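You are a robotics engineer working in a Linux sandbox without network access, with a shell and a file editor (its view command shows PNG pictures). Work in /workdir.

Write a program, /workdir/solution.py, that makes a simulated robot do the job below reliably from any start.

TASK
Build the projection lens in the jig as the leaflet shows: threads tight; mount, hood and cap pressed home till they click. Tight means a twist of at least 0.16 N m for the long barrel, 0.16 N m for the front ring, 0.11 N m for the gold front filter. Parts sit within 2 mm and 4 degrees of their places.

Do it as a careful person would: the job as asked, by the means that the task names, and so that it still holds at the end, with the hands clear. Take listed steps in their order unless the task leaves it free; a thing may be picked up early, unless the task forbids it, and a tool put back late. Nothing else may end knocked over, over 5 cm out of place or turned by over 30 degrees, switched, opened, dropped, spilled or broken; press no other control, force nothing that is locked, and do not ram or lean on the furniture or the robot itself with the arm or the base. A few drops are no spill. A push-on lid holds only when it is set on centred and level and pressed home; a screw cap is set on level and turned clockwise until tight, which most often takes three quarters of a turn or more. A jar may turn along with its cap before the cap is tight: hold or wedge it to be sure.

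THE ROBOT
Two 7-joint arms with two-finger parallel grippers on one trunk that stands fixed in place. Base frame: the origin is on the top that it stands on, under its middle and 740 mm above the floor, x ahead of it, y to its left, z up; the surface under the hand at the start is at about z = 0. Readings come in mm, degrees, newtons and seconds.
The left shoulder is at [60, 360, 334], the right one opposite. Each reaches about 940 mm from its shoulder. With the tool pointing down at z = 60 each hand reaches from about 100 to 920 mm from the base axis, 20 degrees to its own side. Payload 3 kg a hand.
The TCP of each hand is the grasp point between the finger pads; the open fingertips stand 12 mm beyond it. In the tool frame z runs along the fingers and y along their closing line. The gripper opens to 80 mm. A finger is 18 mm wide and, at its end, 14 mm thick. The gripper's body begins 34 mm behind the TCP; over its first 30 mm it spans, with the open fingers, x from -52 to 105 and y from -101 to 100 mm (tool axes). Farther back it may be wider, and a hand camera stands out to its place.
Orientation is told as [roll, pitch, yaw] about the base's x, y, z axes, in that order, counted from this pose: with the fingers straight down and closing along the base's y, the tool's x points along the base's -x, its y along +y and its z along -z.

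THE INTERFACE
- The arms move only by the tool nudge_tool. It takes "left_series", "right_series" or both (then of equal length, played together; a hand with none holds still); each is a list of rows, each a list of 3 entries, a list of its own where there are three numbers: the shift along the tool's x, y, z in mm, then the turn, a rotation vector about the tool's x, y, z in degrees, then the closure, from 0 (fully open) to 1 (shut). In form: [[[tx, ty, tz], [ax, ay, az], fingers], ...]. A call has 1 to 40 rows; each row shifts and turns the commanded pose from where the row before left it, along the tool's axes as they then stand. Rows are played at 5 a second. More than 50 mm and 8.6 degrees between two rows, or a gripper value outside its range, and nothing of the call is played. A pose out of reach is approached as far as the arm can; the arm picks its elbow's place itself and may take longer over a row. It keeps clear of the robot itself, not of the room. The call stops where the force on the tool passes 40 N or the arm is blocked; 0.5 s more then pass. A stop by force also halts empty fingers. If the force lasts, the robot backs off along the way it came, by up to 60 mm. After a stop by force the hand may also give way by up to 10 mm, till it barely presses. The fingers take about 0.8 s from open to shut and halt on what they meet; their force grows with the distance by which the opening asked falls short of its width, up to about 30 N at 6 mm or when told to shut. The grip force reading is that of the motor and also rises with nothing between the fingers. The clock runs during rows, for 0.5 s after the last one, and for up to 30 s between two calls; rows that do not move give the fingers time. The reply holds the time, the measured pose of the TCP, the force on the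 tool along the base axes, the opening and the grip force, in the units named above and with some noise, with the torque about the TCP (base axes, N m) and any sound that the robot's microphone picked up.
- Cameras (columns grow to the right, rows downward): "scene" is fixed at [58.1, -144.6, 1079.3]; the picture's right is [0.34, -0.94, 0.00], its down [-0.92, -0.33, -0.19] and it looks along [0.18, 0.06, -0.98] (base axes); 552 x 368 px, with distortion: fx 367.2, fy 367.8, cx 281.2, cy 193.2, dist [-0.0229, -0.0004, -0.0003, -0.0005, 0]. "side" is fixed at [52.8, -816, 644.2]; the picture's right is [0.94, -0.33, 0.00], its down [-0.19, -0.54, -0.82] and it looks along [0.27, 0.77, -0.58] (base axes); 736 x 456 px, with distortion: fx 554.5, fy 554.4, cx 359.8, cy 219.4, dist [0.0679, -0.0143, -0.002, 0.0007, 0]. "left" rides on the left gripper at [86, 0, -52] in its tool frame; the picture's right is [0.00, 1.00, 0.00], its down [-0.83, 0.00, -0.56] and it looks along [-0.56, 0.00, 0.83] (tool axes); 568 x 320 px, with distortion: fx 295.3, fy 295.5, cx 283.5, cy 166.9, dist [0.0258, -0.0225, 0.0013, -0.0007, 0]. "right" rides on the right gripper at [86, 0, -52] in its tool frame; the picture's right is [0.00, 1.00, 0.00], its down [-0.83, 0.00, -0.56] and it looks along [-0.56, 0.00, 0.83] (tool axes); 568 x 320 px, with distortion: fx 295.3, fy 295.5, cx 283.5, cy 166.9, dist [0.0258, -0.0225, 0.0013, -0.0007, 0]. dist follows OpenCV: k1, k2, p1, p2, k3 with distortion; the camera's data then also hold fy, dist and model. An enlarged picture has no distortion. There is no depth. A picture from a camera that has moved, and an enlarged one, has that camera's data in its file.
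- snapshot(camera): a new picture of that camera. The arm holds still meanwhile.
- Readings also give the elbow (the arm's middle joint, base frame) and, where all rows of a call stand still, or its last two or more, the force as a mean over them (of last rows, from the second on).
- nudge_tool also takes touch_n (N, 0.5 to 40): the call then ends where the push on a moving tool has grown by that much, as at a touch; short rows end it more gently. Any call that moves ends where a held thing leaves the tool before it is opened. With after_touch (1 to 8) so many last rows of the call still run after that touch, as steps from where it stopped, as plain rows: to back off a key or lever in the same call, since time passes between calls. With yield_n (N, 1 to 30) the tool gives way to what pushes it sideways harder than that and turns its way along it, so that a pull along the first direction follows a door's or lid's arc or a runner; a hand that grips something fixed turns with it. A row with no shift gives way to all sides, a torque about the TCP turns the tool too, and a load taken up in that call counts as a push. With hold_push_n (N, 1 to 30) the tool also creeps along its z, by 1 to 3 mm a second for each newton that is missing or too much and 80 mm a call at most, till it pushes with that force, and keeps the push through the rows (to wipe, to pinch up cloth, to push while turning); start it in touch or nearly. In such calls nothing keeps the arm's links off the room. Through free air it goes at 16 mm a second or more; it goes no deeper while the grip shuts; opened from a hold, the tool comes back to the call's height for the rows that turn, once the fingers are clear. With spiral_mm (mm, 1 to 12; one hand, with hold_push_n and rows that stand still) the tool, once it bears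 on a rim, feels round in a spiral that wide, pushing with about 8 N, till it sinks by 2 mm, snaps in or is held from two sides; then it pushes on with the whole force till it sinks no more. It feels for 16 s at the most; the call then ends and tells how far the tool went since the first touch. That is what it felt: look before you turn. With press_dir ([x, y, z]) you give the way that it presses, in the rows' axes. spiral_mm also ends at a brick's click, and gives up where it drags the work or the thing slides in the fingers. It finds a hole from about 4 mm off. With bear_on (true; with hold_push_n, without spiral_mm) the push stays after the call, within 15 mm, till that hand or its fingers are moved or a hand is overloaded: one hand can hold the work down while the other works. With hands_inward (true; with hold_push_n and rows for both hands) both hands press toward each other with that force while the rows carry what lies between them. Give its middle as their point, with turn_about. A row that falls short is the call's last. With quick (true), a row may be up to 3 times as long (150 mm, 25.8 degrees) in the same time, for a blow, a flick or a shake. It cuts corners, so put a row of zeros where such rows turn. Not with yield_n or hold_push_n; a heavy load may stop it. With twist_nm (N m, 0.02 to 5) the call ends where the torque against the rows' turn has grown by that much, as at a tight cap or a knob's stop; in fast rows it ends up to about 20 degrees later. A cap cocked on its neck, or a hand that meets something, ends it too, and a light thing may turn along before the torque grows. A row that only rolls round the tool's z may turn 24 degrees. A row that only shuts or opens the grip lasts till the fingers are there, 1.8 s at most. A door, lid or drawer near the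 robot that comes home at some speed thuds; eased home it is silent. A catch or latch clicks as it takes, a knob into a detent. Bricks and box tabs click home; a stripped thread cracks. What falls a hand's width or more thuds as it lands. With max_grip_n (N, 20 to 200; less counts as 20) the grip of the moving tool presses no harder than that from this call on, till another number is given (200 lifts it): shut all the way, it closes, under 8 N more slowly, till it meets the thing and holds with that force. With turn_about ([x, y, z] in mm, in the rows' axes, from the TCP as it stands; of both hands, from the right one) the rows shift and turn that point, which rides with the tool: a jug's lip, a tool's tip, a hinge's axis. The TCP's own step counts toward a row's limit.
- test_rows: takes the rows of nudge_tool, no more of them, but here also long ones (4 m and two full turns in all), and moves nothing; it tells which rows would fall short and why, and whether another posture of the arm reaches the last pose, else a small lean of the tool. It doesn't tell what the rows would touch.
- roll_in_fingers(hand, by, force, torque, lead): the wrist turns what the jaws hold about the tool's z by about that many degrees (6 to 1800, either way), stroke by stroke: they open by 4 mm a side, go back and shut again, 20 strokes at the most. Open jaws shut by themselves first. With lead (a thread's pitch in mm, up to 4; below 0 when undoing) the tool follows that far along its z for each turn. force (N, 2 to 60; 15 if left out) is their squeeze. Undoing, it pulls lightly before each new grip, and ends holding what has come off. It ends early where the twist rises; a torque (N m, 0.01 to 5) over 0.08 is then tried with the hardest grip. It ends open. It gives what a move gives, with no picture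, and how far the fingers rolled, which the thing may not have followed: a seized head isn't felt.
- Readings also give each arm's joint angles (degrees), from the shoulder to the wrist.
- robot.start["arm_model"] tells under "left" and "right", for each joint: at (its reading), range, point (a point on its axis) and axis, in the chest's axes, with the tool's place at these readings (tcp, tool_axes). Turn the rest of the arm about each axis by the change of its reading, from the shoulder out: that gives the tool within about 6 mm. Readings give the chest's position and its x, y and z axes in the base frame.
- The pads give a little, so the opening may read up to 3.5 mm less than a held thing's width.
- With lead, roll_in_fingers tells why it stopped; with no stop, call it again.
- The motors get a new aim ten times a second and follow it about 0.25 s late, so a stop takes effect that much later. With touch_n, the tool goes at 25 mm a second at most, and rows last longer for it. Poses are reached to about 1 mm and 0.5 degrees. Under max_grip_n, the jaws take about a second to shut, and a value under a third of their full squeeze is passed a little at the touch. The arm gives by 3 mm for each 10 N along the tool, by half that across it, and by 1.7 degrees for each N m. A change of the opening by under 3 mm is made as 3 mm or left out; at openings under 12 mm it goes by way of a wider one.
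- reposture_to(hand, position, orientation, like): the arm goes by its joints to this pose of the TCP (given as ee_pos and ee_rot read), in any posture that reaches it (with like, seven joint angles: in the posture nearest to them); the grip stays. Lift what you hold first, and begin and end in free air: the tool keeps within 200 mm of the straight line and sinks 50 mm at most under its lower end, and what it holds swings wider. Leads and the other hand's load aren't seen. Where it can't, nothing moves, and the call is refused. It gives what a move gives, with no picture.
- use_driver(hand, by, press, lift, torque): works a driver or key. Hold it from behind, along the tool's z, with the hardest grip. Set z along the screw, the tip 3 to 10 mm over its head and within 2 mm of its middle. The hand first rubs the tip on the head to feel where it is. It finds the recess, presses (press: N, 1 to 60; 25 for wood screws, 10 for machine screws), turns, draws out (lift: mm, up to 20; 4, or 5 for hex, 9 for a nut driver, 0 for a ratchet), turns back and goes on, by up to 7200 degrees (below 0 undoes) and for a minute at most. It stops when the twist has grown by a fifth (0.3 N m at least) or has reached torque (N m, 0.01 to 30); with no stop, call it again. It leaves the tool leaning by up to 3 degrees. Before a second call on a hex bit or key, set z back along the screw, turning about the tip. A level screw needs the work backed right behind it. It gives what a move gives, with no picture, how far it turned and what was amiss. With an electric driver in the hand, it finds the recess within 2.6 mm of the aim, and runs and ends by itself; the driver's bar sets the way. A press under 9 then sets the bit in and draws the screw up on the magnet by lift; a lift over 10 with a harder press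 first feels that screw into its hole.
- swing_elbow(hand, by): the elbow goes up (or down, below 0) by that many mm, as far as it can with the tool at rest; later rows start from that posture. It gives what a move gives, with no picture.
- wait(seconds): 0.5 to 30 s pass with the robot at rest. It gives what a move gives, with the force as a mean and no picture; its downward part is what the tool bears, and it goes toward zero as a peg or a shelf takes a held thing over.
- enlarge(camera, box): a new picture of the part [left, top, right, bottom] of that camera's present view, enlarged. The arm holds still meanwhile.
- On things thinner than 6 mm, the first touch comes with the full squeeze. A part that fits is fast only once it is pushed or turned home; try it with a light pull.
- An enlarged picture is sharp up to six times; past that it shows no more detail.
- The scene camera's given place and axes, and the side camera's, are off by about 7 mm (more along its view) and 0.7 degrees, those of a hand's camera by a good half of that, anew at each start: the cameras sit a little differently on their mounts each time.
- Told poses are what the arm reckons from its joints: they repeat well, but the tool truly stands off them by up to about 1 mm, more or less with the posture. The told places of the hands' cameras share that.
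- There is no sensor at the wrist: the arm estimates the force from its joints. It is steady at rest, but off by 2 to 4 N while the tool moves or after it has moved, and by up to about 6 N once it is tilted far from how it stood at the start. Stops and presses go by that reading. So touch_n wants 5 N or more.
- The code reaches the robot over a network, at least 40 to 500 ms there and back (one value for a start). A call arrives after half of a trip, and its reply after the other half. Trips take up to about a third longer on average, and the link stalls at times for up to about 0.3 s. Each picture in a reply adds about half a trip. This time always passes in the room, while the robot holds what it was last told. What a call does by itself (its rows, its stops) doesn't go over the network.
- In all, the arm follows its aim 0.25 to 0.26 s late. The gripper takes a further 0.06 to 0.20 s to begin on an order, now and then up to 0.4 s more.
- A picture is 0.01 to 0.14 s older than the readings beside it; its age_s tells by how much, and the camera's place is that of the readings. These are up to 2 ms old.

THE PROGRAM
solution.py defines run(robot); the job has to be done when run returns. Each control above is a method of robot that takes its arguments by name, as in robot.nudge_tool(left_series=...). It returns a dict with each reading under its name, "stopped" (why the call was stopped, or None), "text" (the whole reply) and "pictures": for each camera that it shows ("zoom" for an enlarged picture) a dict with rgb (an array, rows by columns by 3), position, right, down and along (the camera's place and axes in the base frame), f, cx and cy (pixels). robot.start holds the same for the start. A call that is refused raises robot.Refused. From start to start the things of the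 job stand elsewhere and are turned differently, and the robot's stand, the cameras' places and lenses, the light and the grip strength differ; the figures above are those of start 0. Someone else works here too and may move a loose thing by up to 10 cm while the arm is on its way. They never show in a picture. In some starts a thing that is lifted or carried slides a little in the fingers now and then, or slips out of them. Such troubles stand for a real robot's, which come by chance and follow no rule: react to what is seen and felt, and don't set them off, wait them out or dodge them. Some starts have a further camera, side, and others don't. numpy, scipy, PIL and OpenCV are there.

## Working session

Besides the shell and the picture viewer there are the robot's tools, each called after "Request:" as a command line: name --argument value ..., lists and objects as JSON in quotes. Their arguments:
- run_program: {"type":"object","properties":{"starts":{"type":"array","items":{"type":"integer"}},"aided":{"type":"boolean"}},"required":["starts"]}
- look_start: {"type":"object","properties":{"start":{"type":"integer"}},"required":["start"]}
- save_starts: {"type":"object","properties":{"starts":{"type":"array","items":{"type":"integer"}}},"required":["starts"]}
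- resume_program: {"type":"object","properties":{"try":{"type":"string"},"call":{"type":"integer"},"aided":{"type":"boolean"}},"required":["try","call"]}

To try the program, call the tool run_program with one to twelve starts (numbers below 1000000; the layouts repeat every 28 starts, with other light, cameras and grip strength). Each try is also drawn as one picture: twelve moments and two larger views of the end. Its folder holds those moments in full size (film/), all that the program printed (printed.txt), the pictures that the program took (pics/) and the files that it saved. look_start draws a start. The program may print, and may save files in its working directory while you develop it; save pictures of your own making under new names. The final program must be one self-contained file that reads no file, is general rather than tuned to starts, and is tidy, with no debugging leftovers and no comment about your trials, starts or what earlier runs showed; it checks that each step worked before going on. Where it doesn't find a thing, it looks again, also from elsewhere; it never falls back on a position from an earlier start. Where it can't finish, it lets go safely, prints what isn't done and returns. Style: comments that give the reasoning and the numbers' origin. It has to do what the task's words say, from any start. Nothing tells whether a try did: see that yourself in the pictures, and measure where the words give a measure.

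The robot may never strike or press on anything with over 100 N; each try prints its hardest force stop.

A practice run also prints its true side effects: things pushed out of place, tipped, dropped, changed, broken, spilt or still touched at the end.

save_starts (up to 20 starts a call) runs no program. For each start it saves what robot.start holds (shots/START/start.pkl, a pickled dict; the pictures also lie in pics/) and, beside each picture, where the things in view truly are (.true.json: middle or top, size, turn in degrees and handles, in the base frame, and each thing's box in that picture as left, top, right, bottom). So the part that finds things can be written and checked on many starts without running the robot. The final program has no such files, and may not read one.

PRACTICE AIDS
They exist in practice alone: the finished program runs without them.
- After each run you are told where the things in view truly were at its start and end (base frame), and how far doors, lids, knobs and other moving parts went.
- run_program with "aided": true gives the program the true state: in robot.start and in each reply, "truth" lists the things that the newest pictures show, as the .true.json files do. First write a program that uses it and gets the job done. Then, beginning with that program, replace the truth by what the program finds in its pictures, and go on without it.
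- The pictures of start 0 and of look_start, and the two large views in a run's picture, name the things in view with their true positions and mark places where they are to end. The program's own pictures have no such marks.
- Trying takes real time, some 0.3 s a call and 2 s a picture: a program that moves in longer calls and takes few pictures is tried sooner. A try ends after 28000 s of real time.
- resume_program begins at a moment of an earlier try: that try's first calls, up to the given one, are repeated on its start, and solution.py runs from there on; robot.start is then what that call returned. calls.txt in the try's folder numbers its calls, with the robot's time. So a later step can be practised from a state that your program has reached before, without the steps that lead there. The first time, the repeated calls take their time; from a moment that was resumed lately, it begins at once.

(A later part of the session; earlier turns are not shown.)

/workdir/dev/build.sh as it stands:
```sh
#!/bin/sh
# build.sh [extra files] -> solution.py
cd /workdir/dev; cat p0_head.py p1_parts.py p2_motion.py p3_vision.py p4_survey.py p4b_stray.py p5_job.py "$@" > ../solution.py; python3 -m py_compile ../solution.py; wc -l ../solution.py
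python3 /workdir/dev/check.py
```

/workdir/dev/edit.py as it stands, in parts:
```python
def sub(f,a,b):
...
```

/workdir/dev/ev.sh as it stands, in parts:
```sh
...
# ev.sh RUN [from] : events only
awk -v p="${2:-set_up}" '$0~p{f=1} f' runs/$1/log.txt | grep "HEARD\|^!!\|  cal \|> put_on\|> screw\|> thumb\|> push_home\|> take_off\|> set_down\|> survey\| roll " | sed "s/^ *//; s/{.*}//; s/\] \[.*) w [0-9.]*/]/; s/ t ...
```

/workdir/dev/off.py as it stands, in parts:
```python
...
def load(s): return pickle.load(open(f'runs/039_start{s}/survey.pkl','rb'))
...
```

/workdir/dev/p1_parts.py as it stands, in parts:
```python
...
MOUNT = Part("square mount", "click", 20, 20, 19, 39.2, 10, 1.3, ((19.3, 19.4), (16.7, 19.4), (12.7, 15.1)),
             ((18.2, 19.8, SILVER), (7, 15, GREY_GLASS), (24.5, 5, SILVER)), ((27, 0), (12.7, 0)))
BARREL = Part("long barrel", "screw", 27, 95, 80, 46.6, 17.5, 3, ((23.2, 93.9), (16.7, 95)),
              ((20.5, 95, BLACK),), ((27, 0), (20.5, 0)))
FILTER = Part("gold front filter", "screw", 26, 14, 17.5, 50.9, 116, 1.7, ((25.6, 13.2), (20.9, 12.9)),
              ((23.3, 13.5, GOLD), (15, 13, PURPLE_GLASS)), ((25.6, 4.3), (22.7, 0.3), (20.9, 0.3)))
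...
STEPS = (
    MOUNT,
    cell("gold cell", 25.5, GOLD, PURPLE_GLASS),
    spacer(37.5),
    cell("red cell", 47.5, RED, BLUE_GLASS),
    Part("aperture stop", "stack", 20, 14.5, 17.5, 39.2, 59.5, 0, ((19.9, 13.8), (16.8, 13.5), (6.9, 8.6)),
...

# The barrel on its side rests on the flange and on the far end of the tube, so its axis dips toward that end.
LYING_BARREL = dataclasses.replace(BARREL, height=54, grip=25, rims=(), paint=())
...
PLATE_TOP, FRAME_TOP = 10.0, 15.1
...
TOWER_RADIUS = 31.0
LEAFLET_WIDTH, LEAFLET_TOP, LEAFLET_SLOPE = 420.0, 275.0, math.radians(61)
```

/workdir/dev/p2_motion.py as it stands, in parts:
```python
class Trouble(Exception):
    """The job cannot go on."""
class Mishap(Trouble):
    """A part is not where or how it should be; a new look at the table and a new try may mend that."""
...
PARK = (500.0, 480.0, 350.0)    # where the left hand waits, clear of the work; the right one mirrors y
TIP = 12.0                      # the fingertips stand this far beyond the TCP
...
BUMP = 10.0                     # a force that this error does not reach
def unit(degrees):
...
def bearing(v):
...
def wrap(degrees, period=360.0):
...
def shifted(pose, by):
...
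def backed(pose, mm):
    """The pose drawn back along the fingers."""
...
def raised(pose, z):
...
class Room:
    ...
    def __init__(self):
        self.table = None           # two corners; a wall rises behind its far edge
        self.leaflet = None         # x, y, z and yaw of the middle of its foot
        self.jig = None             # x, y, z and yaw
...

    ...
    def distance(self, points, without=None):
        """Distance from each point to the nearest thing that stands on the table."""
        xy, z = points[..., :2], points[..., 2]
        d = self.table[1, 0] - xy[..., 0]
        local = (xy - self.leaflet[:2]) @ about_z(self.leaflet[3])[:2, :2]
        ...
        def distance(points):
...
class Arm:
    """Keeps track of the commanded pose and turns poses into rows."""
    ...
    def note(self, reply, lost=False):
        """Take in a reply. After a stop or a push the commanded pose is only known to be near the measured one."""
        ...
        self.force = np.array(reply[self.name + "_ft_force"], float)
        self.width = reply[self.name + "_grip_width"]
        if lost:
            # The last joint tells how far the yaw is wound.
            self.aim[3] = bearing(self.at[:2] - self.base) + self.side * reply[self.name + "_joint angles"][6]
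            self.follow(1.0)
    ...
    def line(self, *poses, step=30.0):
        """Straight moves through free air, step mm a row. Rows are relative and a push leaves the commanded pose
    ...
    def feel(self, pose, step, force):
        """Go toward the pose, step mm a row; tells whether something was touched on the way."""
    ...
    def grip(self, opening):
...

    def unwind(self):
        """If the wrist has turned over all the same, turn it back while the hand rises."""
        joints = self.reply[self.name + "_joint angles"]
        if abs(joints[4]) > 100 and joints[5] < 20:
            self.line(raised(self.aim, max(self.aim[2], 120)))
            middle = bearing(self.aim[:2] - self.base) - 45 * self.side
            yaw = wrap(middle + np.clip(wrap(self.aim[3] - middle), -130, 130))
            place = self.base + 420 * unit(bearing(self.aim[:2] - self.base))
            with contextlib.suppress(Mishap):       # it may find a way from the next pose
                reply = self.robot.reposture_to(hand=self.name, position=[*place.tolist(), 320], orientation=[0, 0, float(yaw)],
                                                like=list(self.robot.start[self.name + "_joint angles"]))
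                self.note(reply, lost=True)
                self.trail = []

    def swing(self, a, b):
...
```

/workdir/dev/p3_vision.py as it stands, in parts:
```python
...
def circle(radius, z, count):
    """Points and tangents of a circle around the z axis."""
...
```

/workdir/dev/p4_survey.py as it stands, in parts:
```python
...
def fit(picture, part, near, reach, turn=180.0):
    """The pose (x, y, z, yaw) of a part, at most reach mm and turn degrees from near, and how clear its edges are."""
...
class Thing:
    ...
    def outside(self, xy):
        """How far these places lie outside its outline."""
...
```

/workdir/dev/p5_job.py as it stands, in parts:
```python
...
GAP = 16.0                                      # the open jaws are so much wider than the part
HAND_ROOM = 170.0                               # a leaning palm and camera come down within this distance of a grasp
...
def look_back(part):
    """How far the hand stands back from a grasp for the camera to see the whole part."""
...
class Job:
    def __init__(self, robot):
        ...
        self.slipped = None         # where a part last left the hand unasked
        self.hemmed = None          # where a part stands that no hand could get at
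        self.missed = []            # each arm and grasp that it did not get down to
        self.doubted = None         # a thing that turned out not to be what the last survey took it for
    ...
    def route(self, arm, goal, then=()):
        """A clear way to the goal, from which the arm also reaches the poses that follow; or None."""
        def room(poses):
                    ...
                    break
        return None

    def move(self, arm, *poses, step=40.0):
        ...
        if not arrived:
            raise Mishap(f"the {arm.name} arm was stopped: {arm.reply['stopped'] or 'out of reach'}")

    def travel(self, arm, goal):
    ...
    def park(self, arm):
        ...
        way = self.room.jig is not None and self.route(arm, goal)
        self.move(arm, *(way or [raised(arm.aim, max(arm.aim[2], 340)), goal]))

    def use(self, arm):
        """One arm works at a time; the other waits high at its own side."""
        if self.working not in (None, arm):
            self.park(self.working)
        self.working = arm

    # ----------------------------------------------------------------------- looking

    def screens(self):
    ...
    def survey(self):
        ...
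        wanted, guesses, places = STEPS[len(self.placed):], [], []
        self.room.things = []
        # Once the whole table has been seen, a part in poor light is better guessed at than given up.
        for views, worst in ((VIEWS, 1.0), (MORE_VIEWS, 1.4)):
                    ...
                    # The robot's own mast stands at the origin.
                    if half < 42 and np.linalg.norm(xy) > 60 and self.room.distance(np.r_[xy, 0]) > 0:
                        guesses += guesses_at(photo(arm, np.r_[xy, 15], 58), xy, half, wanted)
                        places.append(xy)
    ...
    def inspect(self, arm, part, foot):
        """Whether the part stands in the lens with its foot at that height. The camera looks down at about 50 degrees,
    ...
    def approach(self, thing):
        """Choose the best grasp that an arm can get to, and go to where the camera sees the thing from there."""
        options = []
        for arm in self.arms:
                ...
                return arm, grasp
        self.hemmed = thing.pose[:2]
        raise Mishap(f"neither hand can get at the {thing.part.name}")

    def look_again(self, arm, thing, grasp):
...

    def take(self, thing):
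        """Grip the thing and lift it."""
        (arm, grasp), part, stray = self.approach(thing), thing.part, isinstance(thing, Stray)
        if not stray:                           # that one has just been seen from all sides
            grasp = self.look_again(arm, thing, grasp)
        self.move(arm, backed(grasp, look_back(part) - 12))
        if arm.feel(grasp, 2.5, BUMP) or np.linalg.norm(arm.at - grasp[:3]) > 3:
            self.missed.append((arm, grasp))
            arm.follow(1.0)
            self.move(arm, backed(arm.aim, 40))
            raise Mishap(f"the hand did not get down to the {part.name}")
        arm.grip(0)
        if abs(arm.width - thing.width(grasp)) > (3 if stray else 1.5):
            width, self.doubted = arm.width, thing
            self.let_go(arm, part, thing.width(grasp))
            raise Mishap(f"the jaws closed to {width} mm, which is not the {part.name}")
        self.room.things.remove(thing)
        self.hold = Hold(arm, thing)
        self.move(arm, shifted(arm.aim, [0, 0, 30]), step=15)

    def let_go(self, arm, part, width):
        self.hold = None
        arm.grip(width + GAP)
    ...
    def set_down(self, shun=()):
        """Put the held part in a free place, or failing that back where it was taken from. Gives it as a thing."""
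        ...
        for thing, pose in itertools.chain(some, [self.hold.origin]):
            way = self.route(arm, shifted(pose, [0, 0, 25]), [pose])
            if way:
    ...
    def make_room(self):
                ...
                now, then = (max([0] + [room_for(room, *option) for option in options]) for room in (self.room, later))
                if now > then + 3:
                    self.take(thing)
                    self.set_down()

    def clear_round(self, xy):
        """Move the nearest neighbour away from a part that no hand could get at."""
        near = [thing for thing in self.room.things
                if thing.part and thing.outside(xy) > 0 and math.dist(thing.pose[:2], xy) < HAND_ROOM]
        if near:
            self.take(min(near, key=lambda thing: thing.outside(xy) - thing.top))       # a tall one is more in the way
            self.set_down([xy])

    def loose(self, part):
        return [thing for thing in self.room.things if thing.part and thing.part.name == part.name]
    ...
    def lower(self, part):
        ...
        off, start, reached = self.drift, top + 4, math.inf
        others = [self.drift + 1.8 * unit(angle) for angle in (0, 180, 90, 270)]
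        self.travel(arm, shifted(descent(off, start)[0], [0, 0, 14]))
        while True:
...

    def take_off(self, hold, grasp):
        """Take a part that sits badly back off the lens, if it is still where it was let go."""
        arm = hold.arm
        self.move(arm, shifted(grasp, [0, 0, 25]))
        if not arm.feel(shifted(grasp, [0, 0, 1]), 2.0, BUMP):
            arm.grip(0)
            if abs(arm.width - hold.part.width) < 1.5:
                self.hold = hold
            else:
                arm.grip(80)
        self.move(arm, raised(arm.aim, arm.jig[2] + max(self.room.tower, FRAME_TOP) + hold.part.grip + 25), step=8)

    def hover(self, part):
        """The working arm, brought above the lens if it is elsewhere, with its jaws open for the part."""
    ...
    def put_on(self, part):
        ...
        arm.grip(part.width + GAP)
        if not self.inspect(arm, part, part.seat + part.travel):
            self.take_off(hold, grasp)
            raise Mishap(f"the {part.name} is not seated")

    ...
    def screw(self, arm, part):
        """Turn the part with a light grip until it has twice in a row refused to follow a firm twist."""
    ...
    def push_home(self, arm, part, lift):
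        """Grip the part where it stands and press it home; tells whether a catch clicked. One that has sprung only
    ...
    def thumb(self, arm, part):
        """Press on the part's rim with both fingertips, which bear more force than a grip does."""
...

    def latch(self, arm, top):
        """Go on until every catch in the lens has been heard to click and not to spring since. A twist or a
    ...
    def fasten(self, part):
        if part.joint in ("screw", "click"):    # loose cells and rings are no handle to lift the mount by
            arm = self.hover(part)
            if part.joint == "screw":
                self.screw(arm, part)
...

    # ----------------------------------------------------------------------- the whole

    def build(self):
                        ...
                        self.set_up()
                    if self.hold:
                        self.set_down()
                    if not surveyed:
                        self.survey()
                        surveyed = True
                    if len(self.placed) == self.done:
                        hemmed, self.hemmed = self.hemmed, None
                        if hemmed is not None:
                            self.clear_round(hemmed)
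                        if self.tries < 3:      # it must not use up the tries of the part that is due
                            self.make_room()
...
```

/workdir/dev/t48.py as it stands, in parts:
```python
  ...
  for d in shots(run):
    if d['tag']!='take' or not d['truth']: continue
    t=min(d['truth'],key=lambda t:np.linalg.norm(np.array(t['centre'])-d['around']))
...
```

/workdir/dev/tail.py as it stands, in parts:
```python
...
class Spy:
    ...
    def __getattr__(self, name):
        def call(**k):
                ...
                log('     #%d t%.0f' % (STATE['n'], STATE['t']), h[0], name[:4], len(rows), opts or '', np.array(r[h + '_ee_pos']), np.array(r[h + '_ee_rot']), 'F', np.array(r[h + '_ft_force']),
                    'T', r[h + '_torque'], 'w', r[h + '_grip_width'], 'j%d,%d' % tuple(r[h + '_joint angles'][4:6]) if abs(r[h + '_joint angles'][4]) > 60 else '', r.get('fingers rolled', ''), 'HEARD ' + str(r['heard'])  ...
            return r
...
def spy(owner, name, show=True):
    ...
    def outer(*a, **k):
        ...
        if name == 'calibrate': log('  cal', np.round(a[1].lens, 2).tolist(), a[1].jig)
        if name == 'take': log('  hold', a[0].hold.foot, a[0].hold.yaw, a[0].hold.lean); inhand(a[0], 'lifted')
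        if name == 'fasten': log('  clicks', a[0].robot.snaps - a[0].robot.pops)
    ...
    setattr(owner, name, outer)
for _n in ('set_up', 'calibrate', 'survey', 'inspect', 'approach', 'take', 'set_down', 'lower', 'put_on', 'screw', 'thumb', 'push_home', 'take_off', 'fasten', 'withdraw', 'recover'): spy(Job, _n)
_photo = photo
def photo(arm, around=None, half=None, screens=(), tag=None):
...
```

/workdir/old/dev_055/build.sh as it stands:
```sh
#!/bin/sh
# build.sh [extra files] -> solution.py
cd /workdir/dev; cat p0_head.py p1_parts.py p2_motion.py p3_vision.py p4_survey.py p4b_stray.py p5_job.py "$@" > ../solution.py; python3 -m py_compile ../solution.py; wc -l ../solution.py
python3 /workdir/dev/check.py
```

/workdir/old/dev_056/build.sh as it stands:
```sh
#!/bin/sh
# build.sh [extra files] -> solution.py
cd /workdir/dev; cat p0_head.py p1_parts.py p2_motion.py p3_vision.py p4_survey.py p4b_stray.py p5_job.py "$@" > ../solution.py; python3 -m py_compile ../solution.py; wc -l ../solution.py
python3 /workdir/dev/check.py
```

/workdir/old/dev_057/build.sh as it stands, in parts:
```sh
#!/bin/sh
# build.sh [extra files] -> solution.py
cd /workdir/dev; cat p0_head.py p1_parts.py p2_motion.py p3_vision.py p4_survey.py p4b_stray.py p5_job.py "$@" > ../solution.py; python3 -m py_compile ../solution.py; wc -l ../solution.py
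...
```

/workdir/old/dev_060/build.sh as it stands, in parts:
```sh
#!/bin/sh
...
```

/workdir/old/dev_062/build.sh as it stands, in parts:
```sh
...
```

```bash
cd /workdir; sed -n '140,148p' runs/063_start250/calls.txt; cat > dev/x_z.py <<'E'


def run(robot):
    start = dict(robot.start)
    class R:
        Refused = robot.Refused
        def __getattr__(self, n): return getattr(robot, n)
    r = R(); r.start = start
    start.setdefault('arm_model', {'right': {'point': [[60, -360, 0]]}, 'left': {'point': [[60, 360, 0]]}})
    start.setdefault('chest position', [0, 0, 334])
    arm = Arm(r, 'right'); arm.opening = 55; arm.lens = np.array([-0.19, -2.40, -4.06, 0.33, -0.05, 0.03])
    def look(tag, xy=(124, 128), part=MOUNT, yaw=-35):
        p = photo(arm, np.r_[xy, 19], 1.7 * part.radius)
        pose, sc = fit(p, part, np.r_[xy, -0.3, yaw], 10, 8)
        print(tag, arm.at, np.round(np.r_[pose[:2] - xy, 0] @ arm.axes, 1)[:2], round(sc, 2), arm.reply['right_joint angles'], arm.reply['right_elbow'], arm.reply.get('chest position'))
    home = arm.aim.copy()
    look('first')
    arm.note(robot.wait(seconds=5)); look('waited')
    for by in (40, -40, -40):
        try: arm.note(robot.swing_elbow(hand='right', by=by), lost=True); arm.line(home); look('elbow %d' % by)
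        except Exception as e: print(e)
    arm.line(shifted(home, [0, 0, 60])); arm.line(home); look('updown')
    arm.line(shifted(home, [0, 0, 60]), np.array([233, -231, 120, 40, 0])); arm.line(np.array([233, -231, 60, 40, 0])); look('orange', (233, -231), STEPS[10], 0)
    arm.line(np.array([288, -148, 60, 60, 0])); look('filter', (288, -148), FILTER, 0)
    arm.line(np.array([288, -148, 120, 60, 0]), shifted(home, [0, 0, 60])); arm.line(home); look('back')
E
dev/build.sh x_z.py
```

```text
140 166.1 s enlarge
141 166.7 s enlarge
142 167.4 s enlarge
143 167.9 s enlarge
144 169.4 s test_rows
145 175.2 s nudge_tool
146 175.4 s enlarge
147 177.0 s nudge_tool
148 180.2 s nudge_tool
1716 ../solution.py
undefined set() set() unused []
```

Request:
resume_program --try "063_start250" --call 145 --aided true

```text
start 250: the program ran to its end; ended at 208 s after 23 calls; force stops 0; side effects: none; picture: runs/064_start250/film.png
truly, at the start (base frame, mm): gold lens cell middle [100.0, -7.0, 8.0], turned -11.0 degrees; spacer ring middle [217.0, 245.0, 7.0], turned -36.0 degrees; red lens cell middle [310.0, 254.0, 8.0], turned -121.0 degrees; aperture stop middle [450.0, -6.0, 7.0], turned 102.0 degrees; green lens cell middle [443.0, 69.0, 8.0], turned -25.0 degrees; spacer ring middle [337.0, 111.0, 7.0], turned -104.0 degrees; blue lens cell middle [239.0, 125.0, 8.0], turned -131.0 degrees; aperture ring middle [211.0, 32.0, 8.0], turned 78.0 degrees; orange trim ring middle [233.0, -231.0, 6.0], turned 132.0 degrees; ribbed focus ring middle [521.0, -236.0, 22.0], turned -39.0 degrees; square lens mount middle [124.0, 128.0, 10.0], turned -35.0 degrees; long barrel middle [474.0, -419.0, 25.0], turned -5.0 degrees; front ring middle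 [138.0, -88.0, 10.0], turned -126.0 degrees; gold front filter middle [288.0, -148.0, 7.0], turned 96.0 degrees; lens hood middle [405.0, -210.0, 14.0], turned -25.0 degrees; white lens cap middle [312.0, -380.0, 8.0], turned -173.0 degrees
truly, at the end (base frame, mm): gold lens cell middle [100.0, -7.0, 8.0], turned -11.0 degrees; spacer ring middle [217.0, 245.0, 7.0], turned -36.0 degrees; red lens cell middle [310.0, 254.0, 8.0], turned -121.0 degrees; aperture stop middle [450.0, -6.0, 7.0], turned 102.0 degrees; green lens cell middle [443.0, 69.0, 8.0], turned -25.0 degrees; spacer ring middle [337.0, 111.0, 7.0], turned -104.0 degrees; blue lens cell middle [239.0, 125.0, 8.0], turned -131.0 degrees; aperture ring middle [211.0, 32.0, 8.0], turned 78.0 degrees; orange trim ring middle [233.0, -231.0, 6.0], turned 132.0 degrees; ribbed focus ring middle [521.0, -236.0, 22.0], turned -39.0 degrees; square lens mount middle [124.0, 128.0, 10.0], turned -35.0 degrees; long barrel middle [474.0, -419.0, 25.0], turned -5.0 degrees; front ring middle [138.0, -88.0, 10.0], turned -126.0 degrees; gold front filter middle [288.0, -148.0, 7.0], turned 96.0 degrees; lens hood middle [405.0, -210.0, 14.0], turned -25.0 degrees; white lens cap middle [312.0, -380.0, 8.0], turned -173.0 degrees
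first [123.9 128.5  60.4] [-2.5 -1.8] 0.71 [-55.0, -28.3, 142.6, 135.5, 39.2, 26.9, -80.1] [-17.9, -161.0, 580.9] [-0.0, 0.1, 333.9]
waited [123.8 128.4  60.5] [-2.5 -1.8] 0.71 [-55.0, -28.3, 142.6, 135.6, 39.2, 26.9, -80.0] [-17.9, -161.0, 580.9] [-0.0, 0.1, 333.9]
elbow 40 [123.9 128.4  60.4] [-2.5 -1.8] 0.71 [-63.2, -25.6, 150.0, 136.4, 31.2, 24.4, -74.5] [5.9, -161.8, 588.0] [-0.0, 0.1, 333.9]
elbow -40 [123.9 128.3  60.5] [-2.5 -1.8] 0.69 [-61.7, -26.0, 148.6, 136.3, 32.6, 24.8, -75.5] [2.3, -162.1, 587.1] [-0.0, 0.1, 333.9]
elbow -40 [123.6 128.6  60.2] [-2.6 -1.7] 0.7 [-55.4, -28.2, 142.9, 135.5, 39.2, 26.8, -80.1] [-16.9, -161.0, 581.0] [-0.0, 0.1, 333.9]
updown [124.3 128.3  60.2] [-2.3 -1.6] 0.71 [-55.9, -28.1, 143.3, 135.6, 38.9, 26.7, -80.0] [-14.9, -161.0, 581.9] [-0.0, 0.1, 333.9]
orange [ 196.9 -114.7  120.3] [-4.7  1.9] 0.18 [-74.4, 26.6, 118.5, 173.7, -51.7, 30.1, 23.7] [158.0, -443.0, 634.0] [-0.0, 0.1, 333.9]
filter [ 288.7 -147.4   59.8] [-1.4 -0.8] 0.86 [-11.4, 8.5, 42.2, 167.5, -43.4, 8.3, 13.6] [176.1, -326.9, 638.0] [-0.0, 0.1, 333.9]
back [123.1 127.4  60.3] [-0.3 -1.1] 0.75 [45.6, 26.3, 32.6, 136.1, -34.5, 25.5, -27.4] [169.8, -184.0, 585.9] [-0.0, 0.1, 333.9]
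```

```bash
cd /workdir; dev/build.sh; ls runs/062_start250/film; python3 - <<'E'
import pickle,numpy as np
L=pickle.load(open('dev/layouts.pkl','rb'))
for k in sorted(L): print(k,np.round(L[k][0]).tolist(),np.round(L[k][1]).tolist(),np.round(L[k][2][:2]).tolist())
import cv2,glob
fs=sorted(glob.glob('runs/062_start250/pics/*_zoom.png'))
print(len(fs),fs[-1])
im=cv2.imread('runs/062_start250/film.png'); print(im.shape)
h=im.shape[0]; cv2.imwrite('pics/a.png',cv2.resize(im[int(h*0.6):],None,fx=0.75,fy=0.75,interpolation=cv2.INTER_AREA))
E
```

```text
1691 ../solution.py
undefined set() set() unused ['run']
00_0s.png
01_51s.png
02_132s.png
03_220s.png
04_420s.png
05_641s.png
06_878s.png
07_1080s.png
08_1484s.png
09_1873s.png
10_2490s.png
11_2696s.png
0 [[-28.0, -628.0], [774.0, 598.0]] [558.0, -52.0, 0.0, -2.0] [387.0, -14.0]
1 [[-28.0, -640.0], [776.0, 590.0]] [572.0, -30.0, 0.0, 0.0] [392.0, -26.0]
2 [[-30.0, -632.0], [782.0, 602.0]] [572.0, -20.0, 0.0, 0.0] [397.0, -19.0]
3 [[-30.0, -630.0], [770.0, 592.0]] [560.0, -26.0, 0.0, 0.0] [389.0, -18.0]
4 [[-24.0, -630.0], [770.0, 586.0]] [568.0, -24.0, 0.0, 0.0] [388.0, -23.0]
5 [[-26.0, -732.0], [770.0, 496.0]] [568.0, -110.0, 0.0, -1.0] [390.0, -119.0]
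6 [[-28.0, -726.0], [766.0, 492.0]] [566.0, -124.0, 0.0, -0.0] [387.0, -119.0]
7 [[-26.0, -634.0], [772.0, 596.0]] [568.0, -20.0, 0.0, -0.0] [389.0, -17.0]
8 [[-24.0, -584.0], [726.0, 650.0]] [520.0, 26.0, 0.0, 1.0] [344.0, 25.0]
9 [[-28.0, -642.0], [726.0, 596.0]] [516.0, -2.0, 0.0, 2.0] [338.0, -18.0]
10 [[-28.0, -721.0], [772.0, 498.0]] [570.0, -116.0, 0.0, -1.0] [388.0, -118.0]
11 [[-30.0, -630.0], [726.0, 588.0]] [522.0, -18.0, 0.0, -0.0] [344.0, -15.0]
12 [[-28.0, -726.0], [772.0, 492.0]] [538.0, -96.0, 0.0, 1.0] [384.0, -118.0]
13 [[-28.0, -730.0], [720.0, 496.0]] [504.0, -146.0, 0.0, -2.0] [336.0, -130.0]
14 [[-26.0, -638.0], [780.0, 598.0]] [576.0, -22.0, 0.0, -1.0] [393.0, -19.0]
15 [[-28.0, -640.0], [724.0, 600.0]] [518.0, -12.0, 0.0, -1.0] [340.0, -26.0]
16 [[-26.0, -546.0], [774.0, 698.0]] [572.0, 74.0, 0.0, 0.0] [392.0, 74.0]
17 [[-28.0, -696.0], [728.0, 550.0]] [488.0, -100.0, 0.0, -4.0] [340.0, -70.0]
18 [[-28.0, -738.0], [778.0, 492.0]] [574.0, -126.0, 0.0, -0.0] [396.0, -121.0]
19 [[-28.0, -630.0], [772.0, 590.0]] [568.0, -22.0, 0.0, 0.0] [392.0, -20.0]
20 [[-26.0, -634.0], [772.0, 594.0]] [572.0, -22.0, 0.0, -0.0] [392.0, -26.0]
21 [[-26.0, -742.0], [772.0, 498.0]] [568.0, -122.0, 0.0, 0.0] [392.0, -122.0]
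22 [[-28.0, -636.0], [768.0, 592.0]] [558.0, -2.0, 0.0, 1.0] [383.0, -20.0]
23 [[-28.0, -738.0], [772.0, 498.0]] [568.0, -118.0, 0.0, 0.0] [393.0, -118.0]
24 [[-26.0, -588.0], [722.0, 642.0]] [518.0, 24.0, 0.0, 0.0] [335.0, 29.0]
25 [[-28.0, -642.0], [772.0, 590.0]] [568.0, 30.0, 0.0, -0.0] [389.0, -18.0]
26 [[-28.0, -636.0], [718.0, 594.0]] [498.0, 74.0, 0.0, 2.0] [341.0, -18.0]
27 [[-28.0, -540.0], [776.0, 696.0]] [572.0, 76.0, 0.0, 0.0] [392.0, 86.0]
577 runs/062_start250/pics/998_zoom.png
(1000, 1280, 3)
```

View /workdir/pics/a.png

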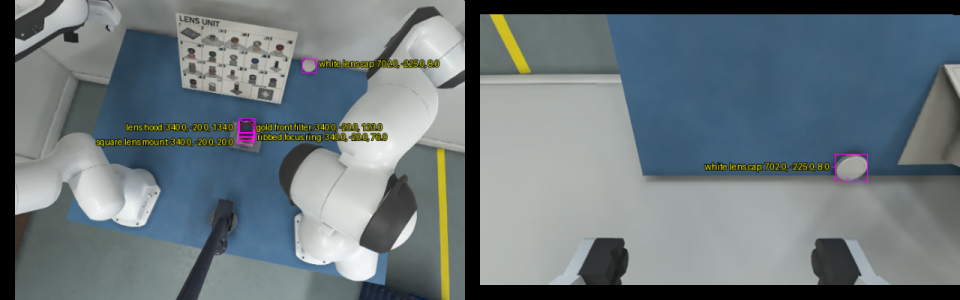

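```bash
cd /workdir; ls shots | tr '\n' ' '; python3 - <<'E'
import cv2,numpy as np,json,pickle
L=pickle.load(open('dev/layouts.pkl','rb'))
ims=[]
for s in (0,8,26,13):
    try:
        im=cv2.imread(f'shots/{s}/pics/000_scene.png'); c=json.load(open(f'shots/{s}/pics/000_scene.json'))
    except Exception as e: print(e); continue
    A=np.array([c['right'],c['down'],c['along']]); K=np.array([[c['f'],0,c['cx']],[0,c.get('fy',c['f']),c['cy']],[0,0,1]])
    im=cv2.resize(im,None,fx=2,fy=2,interpolation=cv2.INTER_CUBIC)
    edge=L[s][0][1,0]
    for dx,col in ((0,(0,0,255)),(50,(0,255,0)),(100,(255,0,0))):
        P=np.array([[edge+dx,y,-740.] for y in np.arange(-1500,1500,40)]); q=(P-c['position'])@A.T
        px=cv2.projectPoints(q,np.zeros(3),np.zeros(3),K,np.array(c['dist'],float))[0][:,0]*2+0.5
        for p in px: cv2.circle(im,tuple(map(int,np.rint(p))),1,col,-1)
    ims.append(im[60:420])
cv2.imwrite('pics/a.png',np.vstack(ims))
E
```

```text
0 1 10 11 12 13 14 15 16 17 18 19 2 20 21 22 23 24 25 26 27 3 4 5 6 7 8 9 
```

View /workdir/pics/a.png

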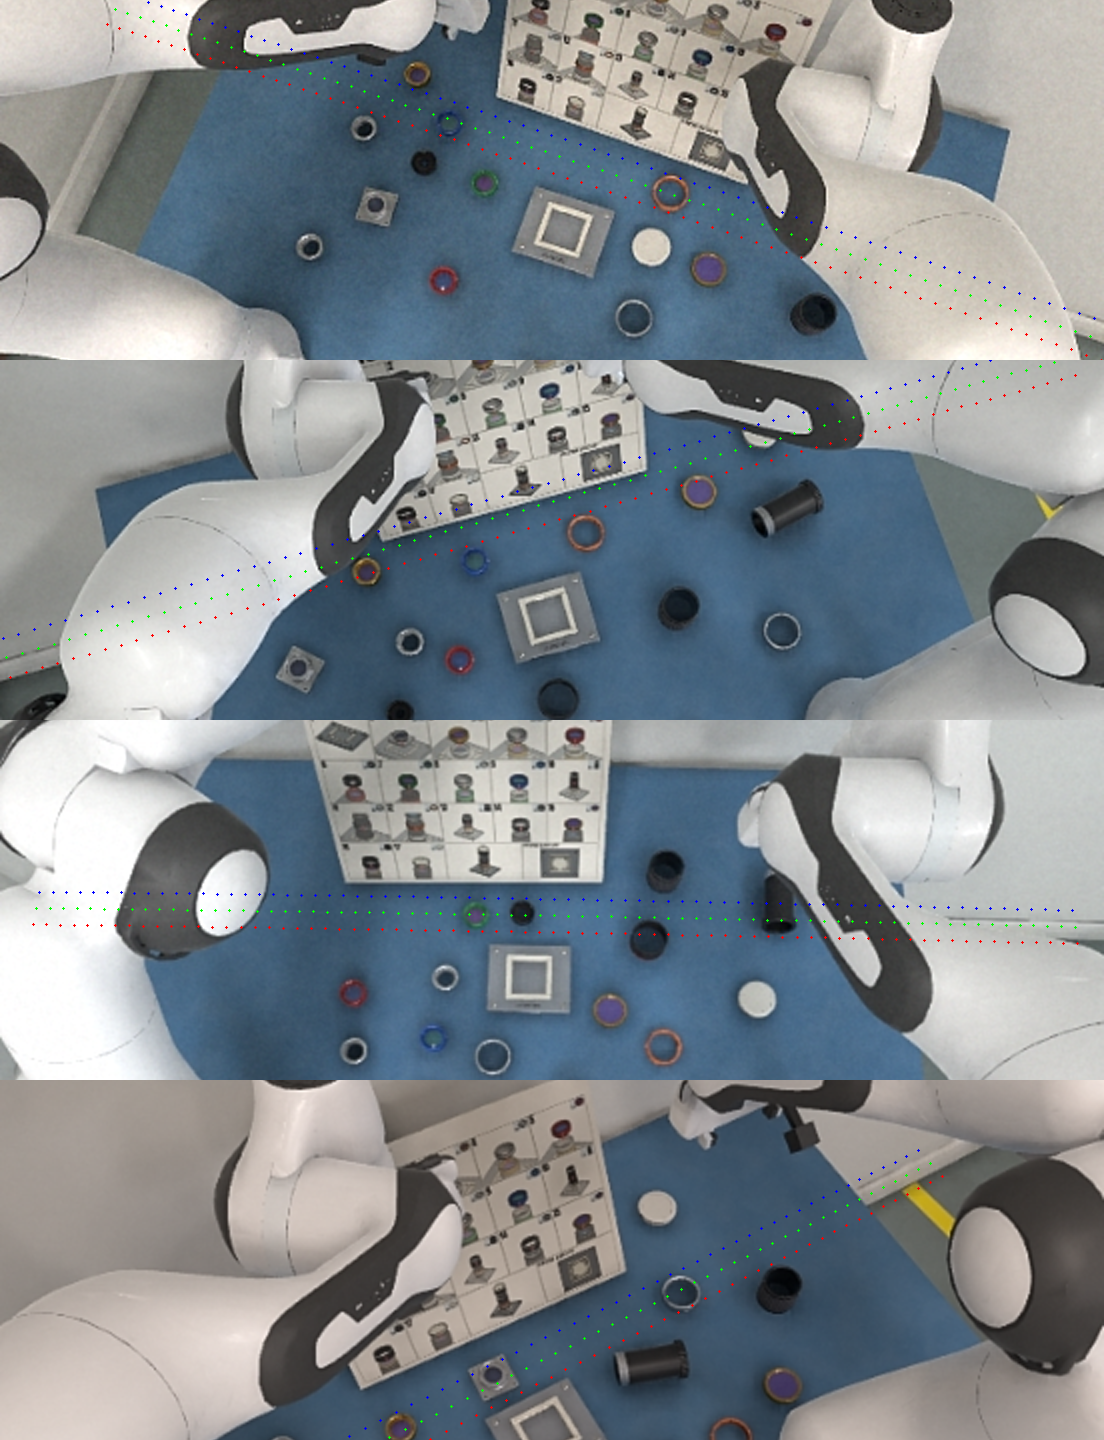

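```bash
cd /workdir; python3 - <<'E'
import cv2,numpy as np,json,pickle
L=pickle.load(open('dev/layouts.pkl','rb'))
ims=[]
for s in range(28):
  for cam in ('right','left'):
    im=cv2.imread(f'shots/{s}/pics/000_{cam}.png'); c=json.load(open(f'shots/{s}/pics/000_{cam}.json'))
    A=np.array([c['right'],c['down'],c['along']]); K=np.array([[c['f'],0,c['cx']],[0,c.get('fy',c['f']),c['cy']],[0,0,1]])
    edge=L[s][0][1,0]; y=(L[s][0][0,1] if cam=='right' else L[s][0][1,1])
    y=c['position'][1]+(y-c['position'][1])*(c['position'][2]+740)/c['position'][2]*1.15
    # strip of the floor plane across the wall's foot
    xs=np.arange(edge-60,edge+200,2.0); ys=y+np.arange(-30,30,2.0)
    P=np.array([[x,v,-740.] for v in ys for x in xs]); q=(P-c['position'])@A.T
    px=cv2.projectPoints(q,np.zeros(3),np.zeros(3),K,np.array(c['dist'],float))[0][:,0].astype(np.float32)
    if px[:,0].min()<0 or px[:,0].max()>567 or px[:,1].min()<0: continue
    st=cv2.remap(im,px.reshape(len(ys),len(xs),2),None,cv2.INTER_LINEAR)
    st=cv2.resize(st,None,fx=3,fy=1.2); 
    for dx in (0,50,100): cv2.line(st,((60+dx)*3//2,0),((60+dx)*3//2,8),(0,0,255),1)
    cv2.putText(st,f'{s}{cam[0]}',(2,28),0,.5,(0,255,255),1); ims.append(st)
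print(len(ims))
n=len(ims)//2*2
cv2.imwrite('pics/a.png',np.vstack([np.hstack(ims[i:i+2]) for i in range(0,min(n,28),2)]))
E
```

```text
8
```

View /workdir/pics/a.png

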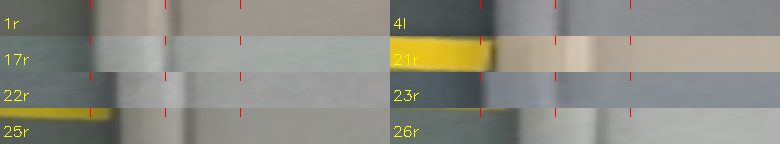

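```bash
cd /workdir; cp -r dev old/dev_064; cat dev/edit.py; cat > /tmp/e1.py <<'E'
exec(open('/workdir/dev/edit.py').read())
# wall
sub(P,'''LEAFLET_WIDTH, LEAFLET_TOP, LEAFLET_SLOPE = 420.0, 275.0, math.radians(61)
''','''LEAFLET_WIDTH, LEAFLET_TOP, LEAFLET_SLOPE = 420.0, 275.0, math.radians(61)
WALL_GAP = 15.0                 # the wall stands at least so far behind the table's far edge
''')
sub(M,'''        self.table = None           # two corners; a wall rises behind its far edge
''','''        self.table = None           # two corners
''')
sub(M,"d = self.table[1, 0] - xy[..., 0]","d = self.table[1, 0] + WALL_GAP - xy[..., 0]")
# posture
sub(M,'''    def unwind(self):
        """If the wrist has turned over all the same, turn it back while the hand rises."""
        joints = self.reply[self.name + "_joint angles"]
        if abs(joints[4]) > 100 and joints[5] < 20:
            self.line(raised(self.aim, max(self.aim[2], 120)))
            middle = bearing(self.aim[:2] - self.base) - 45 * self.side
            yaw = wrap(middle + np.clip(wrap(self.aim[3] - middle), -130, 130))
            place = self.base + 420 * unit(bearing(self.aim[:2] - self.base))
            with contextlib.suppress(Mishap):       # it may find a way from the next pose
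                reply = self.robot.reposture_to(hand=self.name, position=[*place.tolist(), 320], orientation=[0, 0, float(yaw)],
                                                like=list(self.robot.start[self.name + "_joint angles"]))
                self.note(reply, lost=True)
                self.trail = []
''','''    def reposture(self):
        """Go by the joints into a posture like the one at the start, high up and well inside the arm's reach."""
        outward = bearing(self.aim[:2] - self.base)
        middle = outward - 45 * self.side
        yaw = wrap(middle + np.clip(wrap(self.aim[3] - middle), -130, 130))
        with contextlib.suppress(Mishap):           # it may find a way from the next pose
            reply = self.robot.reposture_to(hand=self.name, position=[*(self.base + 420 * unit(outward)).tolist(), PARK[2]],
                                            orientation=[0, 0, float(yaw)],
                                            like=list(self.robot.start[self.name + "_joint angles"]))
            self.note(reply, lost=True)
            self.trail = []

    def unwind(self):
        """If the wrist has turned over all the same, turn it back while the hand rises."""
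        if abs(self.joints[4]) > 100 and self.joints[5] < 20:
            self.line(raised(self.aim, max(self.aim[2], 120)))
            self.reposture()

    def twisted(self):
        """Whether the upper arm has rolled right round. The shoulder's errors then count the other way,
        and the hand stands up to 3 mm off from where it was calibrated."""
        return abs(self.joints[2]) > 100
''')
sub(M,'''        self.width = reply[self.name + "_grip_width"]
''','''        self.width, self.joints = reply[self.name + "_grip_width"], reply[self.name + "_joint angles"]
''')
sub(M,'self.side * reply[self.name + "_joint angles"][6]','self.side * self.joints[6]')
sub(J,'''        self.move(arm, *(way or [raised(arm.aim, max(arm.aim[2], 340)), goal]))
''','''        self.move(arm, *(way or [raised(arm.aim, max(arm.aim[2], 340)), goal]))
        if arm.twisted():
            arm.reposture()
            self.move(arm, goal)
''')
sub(J,'''            self.park(self.working)
        self.working = arm
''','''            self.park(self.working)
        self.working = arm
        if arm.twisted():
            self.park(arm)
''')
# survey keeps clear of what is known meanwhile
sub(J,'''        self.room.things = []
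        # Once the whole''','''        bare = copy.copy(self.room)
        bare.things = []
        # Once the whole''')
sub(J,"and self.room.distance(np.r_[xy, 0]) > 0:\n                        guesses","and bare.distance(np.r_[xy, 0]) > 0:\n                        guesses")
# force stops
sub(J,'''        self.hemmed = None          # where a part stands that no hand could get at
''','''        self.bumps = 0              # how often a move through what seemed free air was stopped by force
''')
sub(J,'''            raise Mishap(f"the {arm.name} arm was stopped: {arm.reply['stopped'] or 'out of reach'}")
''','''            self.bumps += bool(arm.reply["stopped"])
            kind = Mishap if self.bumps < 3 else Trouble    # by then the room is not as it is taken to be
            raise kind(f"the {arm.name} arm was stopped: {arm.reply['stopped'] or 'out of reach'}")
''')
# hemmed parts
sub(J,'''        """Choose the best grasp that an arm can get to, and go to where the camera sees the thing from there."""
''','''        """Go to where the camera sees the thing from the best grasp that an arm can get to. Gives both, or None."""
''')
sub(J,'''        self.hemmed = thing.pose[:2]
        raise Mishap(f"neither hand can get at the {thing.part.name}")
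''','''        return None
''')
sub(J,'''    def take(self, thing):
        """Grip the thing and lift it."""
        (arm, grasp), part, stray = self.approach(thing), thing.part, isinstance(thing, Stray)
        if not stray:  ''','''    def take(self, thing):
        """Grip the thing and lift it. Neighbours that hem it in are moved away first: the nearest and tallest that can be."""
        xy = thing.pose[:2]
        for _ in range(6):
            if self.take_if_free(thing):
                return
            near = [other for other in self.room.things
                    if other.part and other is not thing and math.dist(other.pose[:2], xy) < HAND_ROOM]
            if not any(map(self.take_if_free, sorted(near, key=lambda other: other.outside(xy) - other.top))):
                break
            self.set_down([xy])
        raise Mishap(f"neither hand can get at the {thing.part.name}")

    def take_if_free(self, thing):
        """Grip the thing and lift it, if a hand can get at it; tells whether one could."""
        found = self.approach(thing)
        if found is None:
            return False
        (arm, grasp), part, stray = found, thing.part, isinstance(thing, Stray)
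        if not stray:  ''')
sub(J,'''        self.move(arm, shifted(arm.aim, [0, 0, 30]), step=15)

''','''        self.move(arm, shifted(arm.aim, [0, 0, 30]), step=15)
        return True

''')
sub(J,'''    def clear_round(self, xy):
        """Move the nearest neighbour away from a part that no hand could get at."""
        near = [thing for thing in self.room.things
                if thing.part and thing.outside(xy) > 0 and math.dist(thing.pose[:2], xy) < HAND_ROOM]
        if near:
            self.take(min(near, key=lambda thing: thing.outside(xy) - thing.top))       # a tall one is more in the way
            self.set_down([xy])

''','')
sub(J,'''                        hemmed, self.hemmed = self.hemmed, None
                        if hemmed is not None:
                            self.clear_round(hemmed)
''','')
sub(J,'''                if now > then + 3:
                    self.take(thing)
                    self.set_down()
''','''                if now > then + 3 and self.take_if_free(thing):
                    self.set_down()
''')
# the way out after setting down
sub(J,"way = self.route(arm, shifted(pose, [0, 0, 25]), [pose])","way = self.route(arm, shifted(pose, [0, 0, 25]), [pose, backed(pose, look_back(thing.part) + 5)])")
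# wider search
sub(J,'''        others = [self.drift + 1.8 * unit(angle) for angle in (0, 180, 90, 270)]
''','''        # The jaws centre a part along their closing line, so it is mostly off across that.
        others = [self.drift + mm * unit(yaw + angle) for mm, angle in ((3.4, 0), (3.4, 180), (1.8, 90), (1.8, 270), (1.8, 0), (1.8, 180))]
''')
# feel for a part that does not look seated
sub(J,'''    def take_off(self, hold, grasp):
        """Take a part that sits badly back off the lens, if it is still where it was let go."""
        arm = hold.arm
        self.move(arm, shifted(grasp, [0, 0, 25]))
        if not arm.feel(shifted(grasp, [0, 0, 1]), 2.0, BUMP):
            arm.grip(0)
            if abs(arm.width - hold.part.width) < 1.5:
                self.hold = hold
            else:
                arm.grip(80)
        self.move(arm, raised(arm.aim, arm.jig[2] + max(self.room.tower, FRAME_TOP) + hold.part.grip + 25), step=8)
''','''    def feel_for(self, hold, grasp):
        """Feel for a part that does not look seated, where it was let go; tells whether it may stay there.
        A loose one is taken back off. A thread or a catch might bring the lens along, and it is most likely
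        the lens that leans, on a sprung catch; so such a part is left to be fastened."""
        arm, part = hold.arm, hold.part
        self.move(arm, shifted(grasp, [0, 0, 25]))
        there = not arm.feel(shifted(grasp, [0, 0, 1]), 2.0, BUMP)
        if there:
            arm.grip(0)
            there = abs(arm.width - part.width) < 1.5
        stays = there and part.travel > 0 and part is not MOUNT
        if there and not stays:
            self.hold = hold
        else:
            arm.grip(part.width + GAP)
        if stays:
            self.room.tower = part.seat + part.travel + part.height
        self.move(arm, raised(arm.aim, arm.jig[2] + max(self.room.tower, FRAME_TOP) + part.grip + 25), step=8)
        return stays
''')
sub(J,'''        if not self.inspect(arm, part, part.seat + part.travel):
            self.take_off(hold, grasp)
''','''        if not (self.inspect(arm, part, part.seat + part.travel) or self.feel_for(hold, grasp)):
''')
sub(J,'''        if part.joint in ("screw", "click"):    # loose cells and rings are no handle to lift the mount by
            arm = self.hover(part)
''','''        if part.joint == "slide":               # a loose ring is no handle to lift the mount by
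            self.latch(self.hover(BARREL_END), BARREL_END)
        elif part.joint != "stack":
            arm = self.hover(part)
''')
sub(P,'''# The barrel on its side''','''BARREL_END = dataclasses.replace(BARREL, grip=BARREL.height)        # the barrel, gripped above its rings

# The barrel on its side''')
sub(J,'''        if self.hold:
            self.set_down()
        if self.working:
            self.park(self.working)
''','''        if self.hold:
            with contextlib.suppress(Trouble):
                self.set_down()
        if self.hold:                           # then it is lowered onto whatever lies under it
            arm = self.hold.arm
            arm.feel(raised(arm.aim, TIP), 2.0, BUMP)
            self.let_go(arm, self.hold.part, self.hold.width)
        if self.working:
            self.park(self.working)
''')
E
python3 /tmp/e1.py; sed -i "s/'take', 'set_down'/'take_if_free', 'set_down'/; s/'take_off'/'feel_for'/; s/name == 'take': log('  hold'/name == 'take_if_free' and out: log('  hold'/; s/'j%d,%d' % tuple(r\[h + '_joint angles'\]\[4:6\]) if abs(r\[h + '_joint angles'\]\[4\]) > 60 else ''/'j%d,%d' % tuple(r[h + '_joint angles'][4:6]) if abs(r[h + '_joint angles'][4]) > 60 else '', 'TW%d' % r[h + '_joint angles'][2] if abs(r[h + '_joint angles'][2]) > 80 else ''/" dev/tail.py; sed -i "s/> take_off/> feel_for/" dev/ev.sh; sed -i "s/d\['tag'\]!='take'/d['tag'][:4]!='take'/" dev/t48.py; dev/build.sh tail.py; awk 'length>128{print FILENAME": "FNR}' dev/p*.py; tail -5 dev/p1_parts.py; head -5 dev/p2_motion.py
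```

```text
def sub(f,a,b):
    f='/workdir/dev/'+f; s=open(f).read(); assert s.count(a)==1,(f,a,s.count(a)); open(f,'w').write(s.replace(a,b))
P,M,V,S,J='p1_parts.py','p2_motion.py','p3_vision.py','p4_survey.py','p5_job.py'
1846 ../solution.py
undefined set() set() unused []
dev/p5_job.py: 507
FRAME_OUTER, FRAME_INNER = 35.3, 27.3               # half sizes of the pale frame round the pocket
TOWER_RADIUS = 31.0
LEAFLET_WIDTH, LEAFLET_TOP, LEAFLET_SLOPE = 420.0, 275.0, math.radians(61)
WALL_GAP = 15.0                 # the wall stands at least so far behind the table's far edge



class Trouble(Exception):
    """The job cannot go on."""
```

```bash
cd /workdir; cat > /tmp/e2.py <<'E'
exec(open('/workdir/dev/edit.py').read())
sub(J,'''        others = [self.drift + mm * unit(yaw + angle) for mm, angle in ((3.4, 0), (3.4, 180), (1.8, 90), (1.8, 270), (1.8, 0), (1.8, 180))]
''','''        others = [self.drift + mm * unit(yaw + angle)
                  for mm, angle in ((3.4, 0), (-3.4, 0), (1.8, 90), (-1.8, 90), (1.8, 0), (-1.8, 0))]
''')
s=open('/workdir/dev/p5_job.py').read()
a=s.index('    def latch(self'); b=s.index('    # ----------------------------------------------------------------------- the whole')
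s=s[:a]+'''    def latched(self):
        """Whether every catch in the lens has been heard to click and not to spring since."""
        return self.robot.snaps - self.robot.pops >= sum(part.joint == "click" for part in self.placed)

    def latch(self, arm, top):
        """Press every catch home. A twist or a sideways load on the tall lens easily springs that of the mount."""
        # The cap's catch may be too weak to lift the lens by.
        for attempt, handle in enumerate([top, HOOD if top is CAP else top] * 4):
            if self.latched():
                return
            if not self.push_home(arm, handle, attempt > 0 or top.joint != "click"):
                self.thumb(arm, top)
        if not self.latched():
            raise Trouble("a catch does not click")

    def fasten(self, part):
        # Loose cells and rings are no handle to lift the mount by, but the barrel stands out above its rings.
        if part.joint == "stack" or (part.joint == "slide" and self.latched()):
            return
        top = BARREL_END if part.joint == "slide" else part
        arm = self.hover(top)
        if part.joint == "screw":
            self.screw(arm, part)
        self.latch(arm, top)
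        self.room.tower = top.seat + top.height
        if not self.inspect(arm, part, part.seat):
            raise Mishap(f"the {part.name} does not look home")

'''+s[b:]
open('/workdir/dev/p5_job.py','w').write(s)
s=open('/workdir/dev/p2_motion.py').read(); print(repr(s[:10])); 
if s.startswith('\n\n\n'): open('/workdir/dev/p2_motion.py','w').write(s[1:])
E
python3 /tmp/e2.py; dev/build.sh; python3 - <<'E'
import re
s=open('/workdir/solution.py').read(); print([s[:m.start()].count('\n') for m in re.finditer('\n\n\n\n',s)])
E
dev/build.sh tail.py; awk 'length>128{print FILENAME": "FNR}' dev/p*.py; grep -n "hemmed\|take_off\|clear_round" dev/p*.py dev/tail.py
```

```text
'\n\nclass Tr'
1734 ../solution.py
undefined set() set() unused ['run']
[113]
1850 ../solution.py
undefined set() set() unused []
```

```bash
cd /workdir; python3 - <<'E'
s=open('dev/p1_parts.py').read().rstrip('\n')+'\n'; open('dev/p1_parts.py','w').write(s)
E
dev/build.sh; sed -n 108,118p solution.py; dev/build.sh tail.py
```

```text
1733 ../solution.py
undefined set() set() unused ['run']

JIG_PLATE = np.array([54.0, 64.0])                  # half sizes
PLATE_TOP, FRAME_TOP = 10.0, 15.1
FRAME_OUTER, FRAME_INNER = 35.3, 27.3               # half sizes of the pale frame round the pocket
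TOWER_RADIUS = 31.0
LEAFLET_WIDTH, LEAFLET_TOP, LEAFLET_SLOPE = 420.0, 275.0, math.radians(61)
WALL_GAP = 15.0                 # the wall stands at least so far behind the table's far edge


class Trouble(Exception):
    """The job cannot go on."""
1849 ../solution.py
undefined set() set() unused []
```

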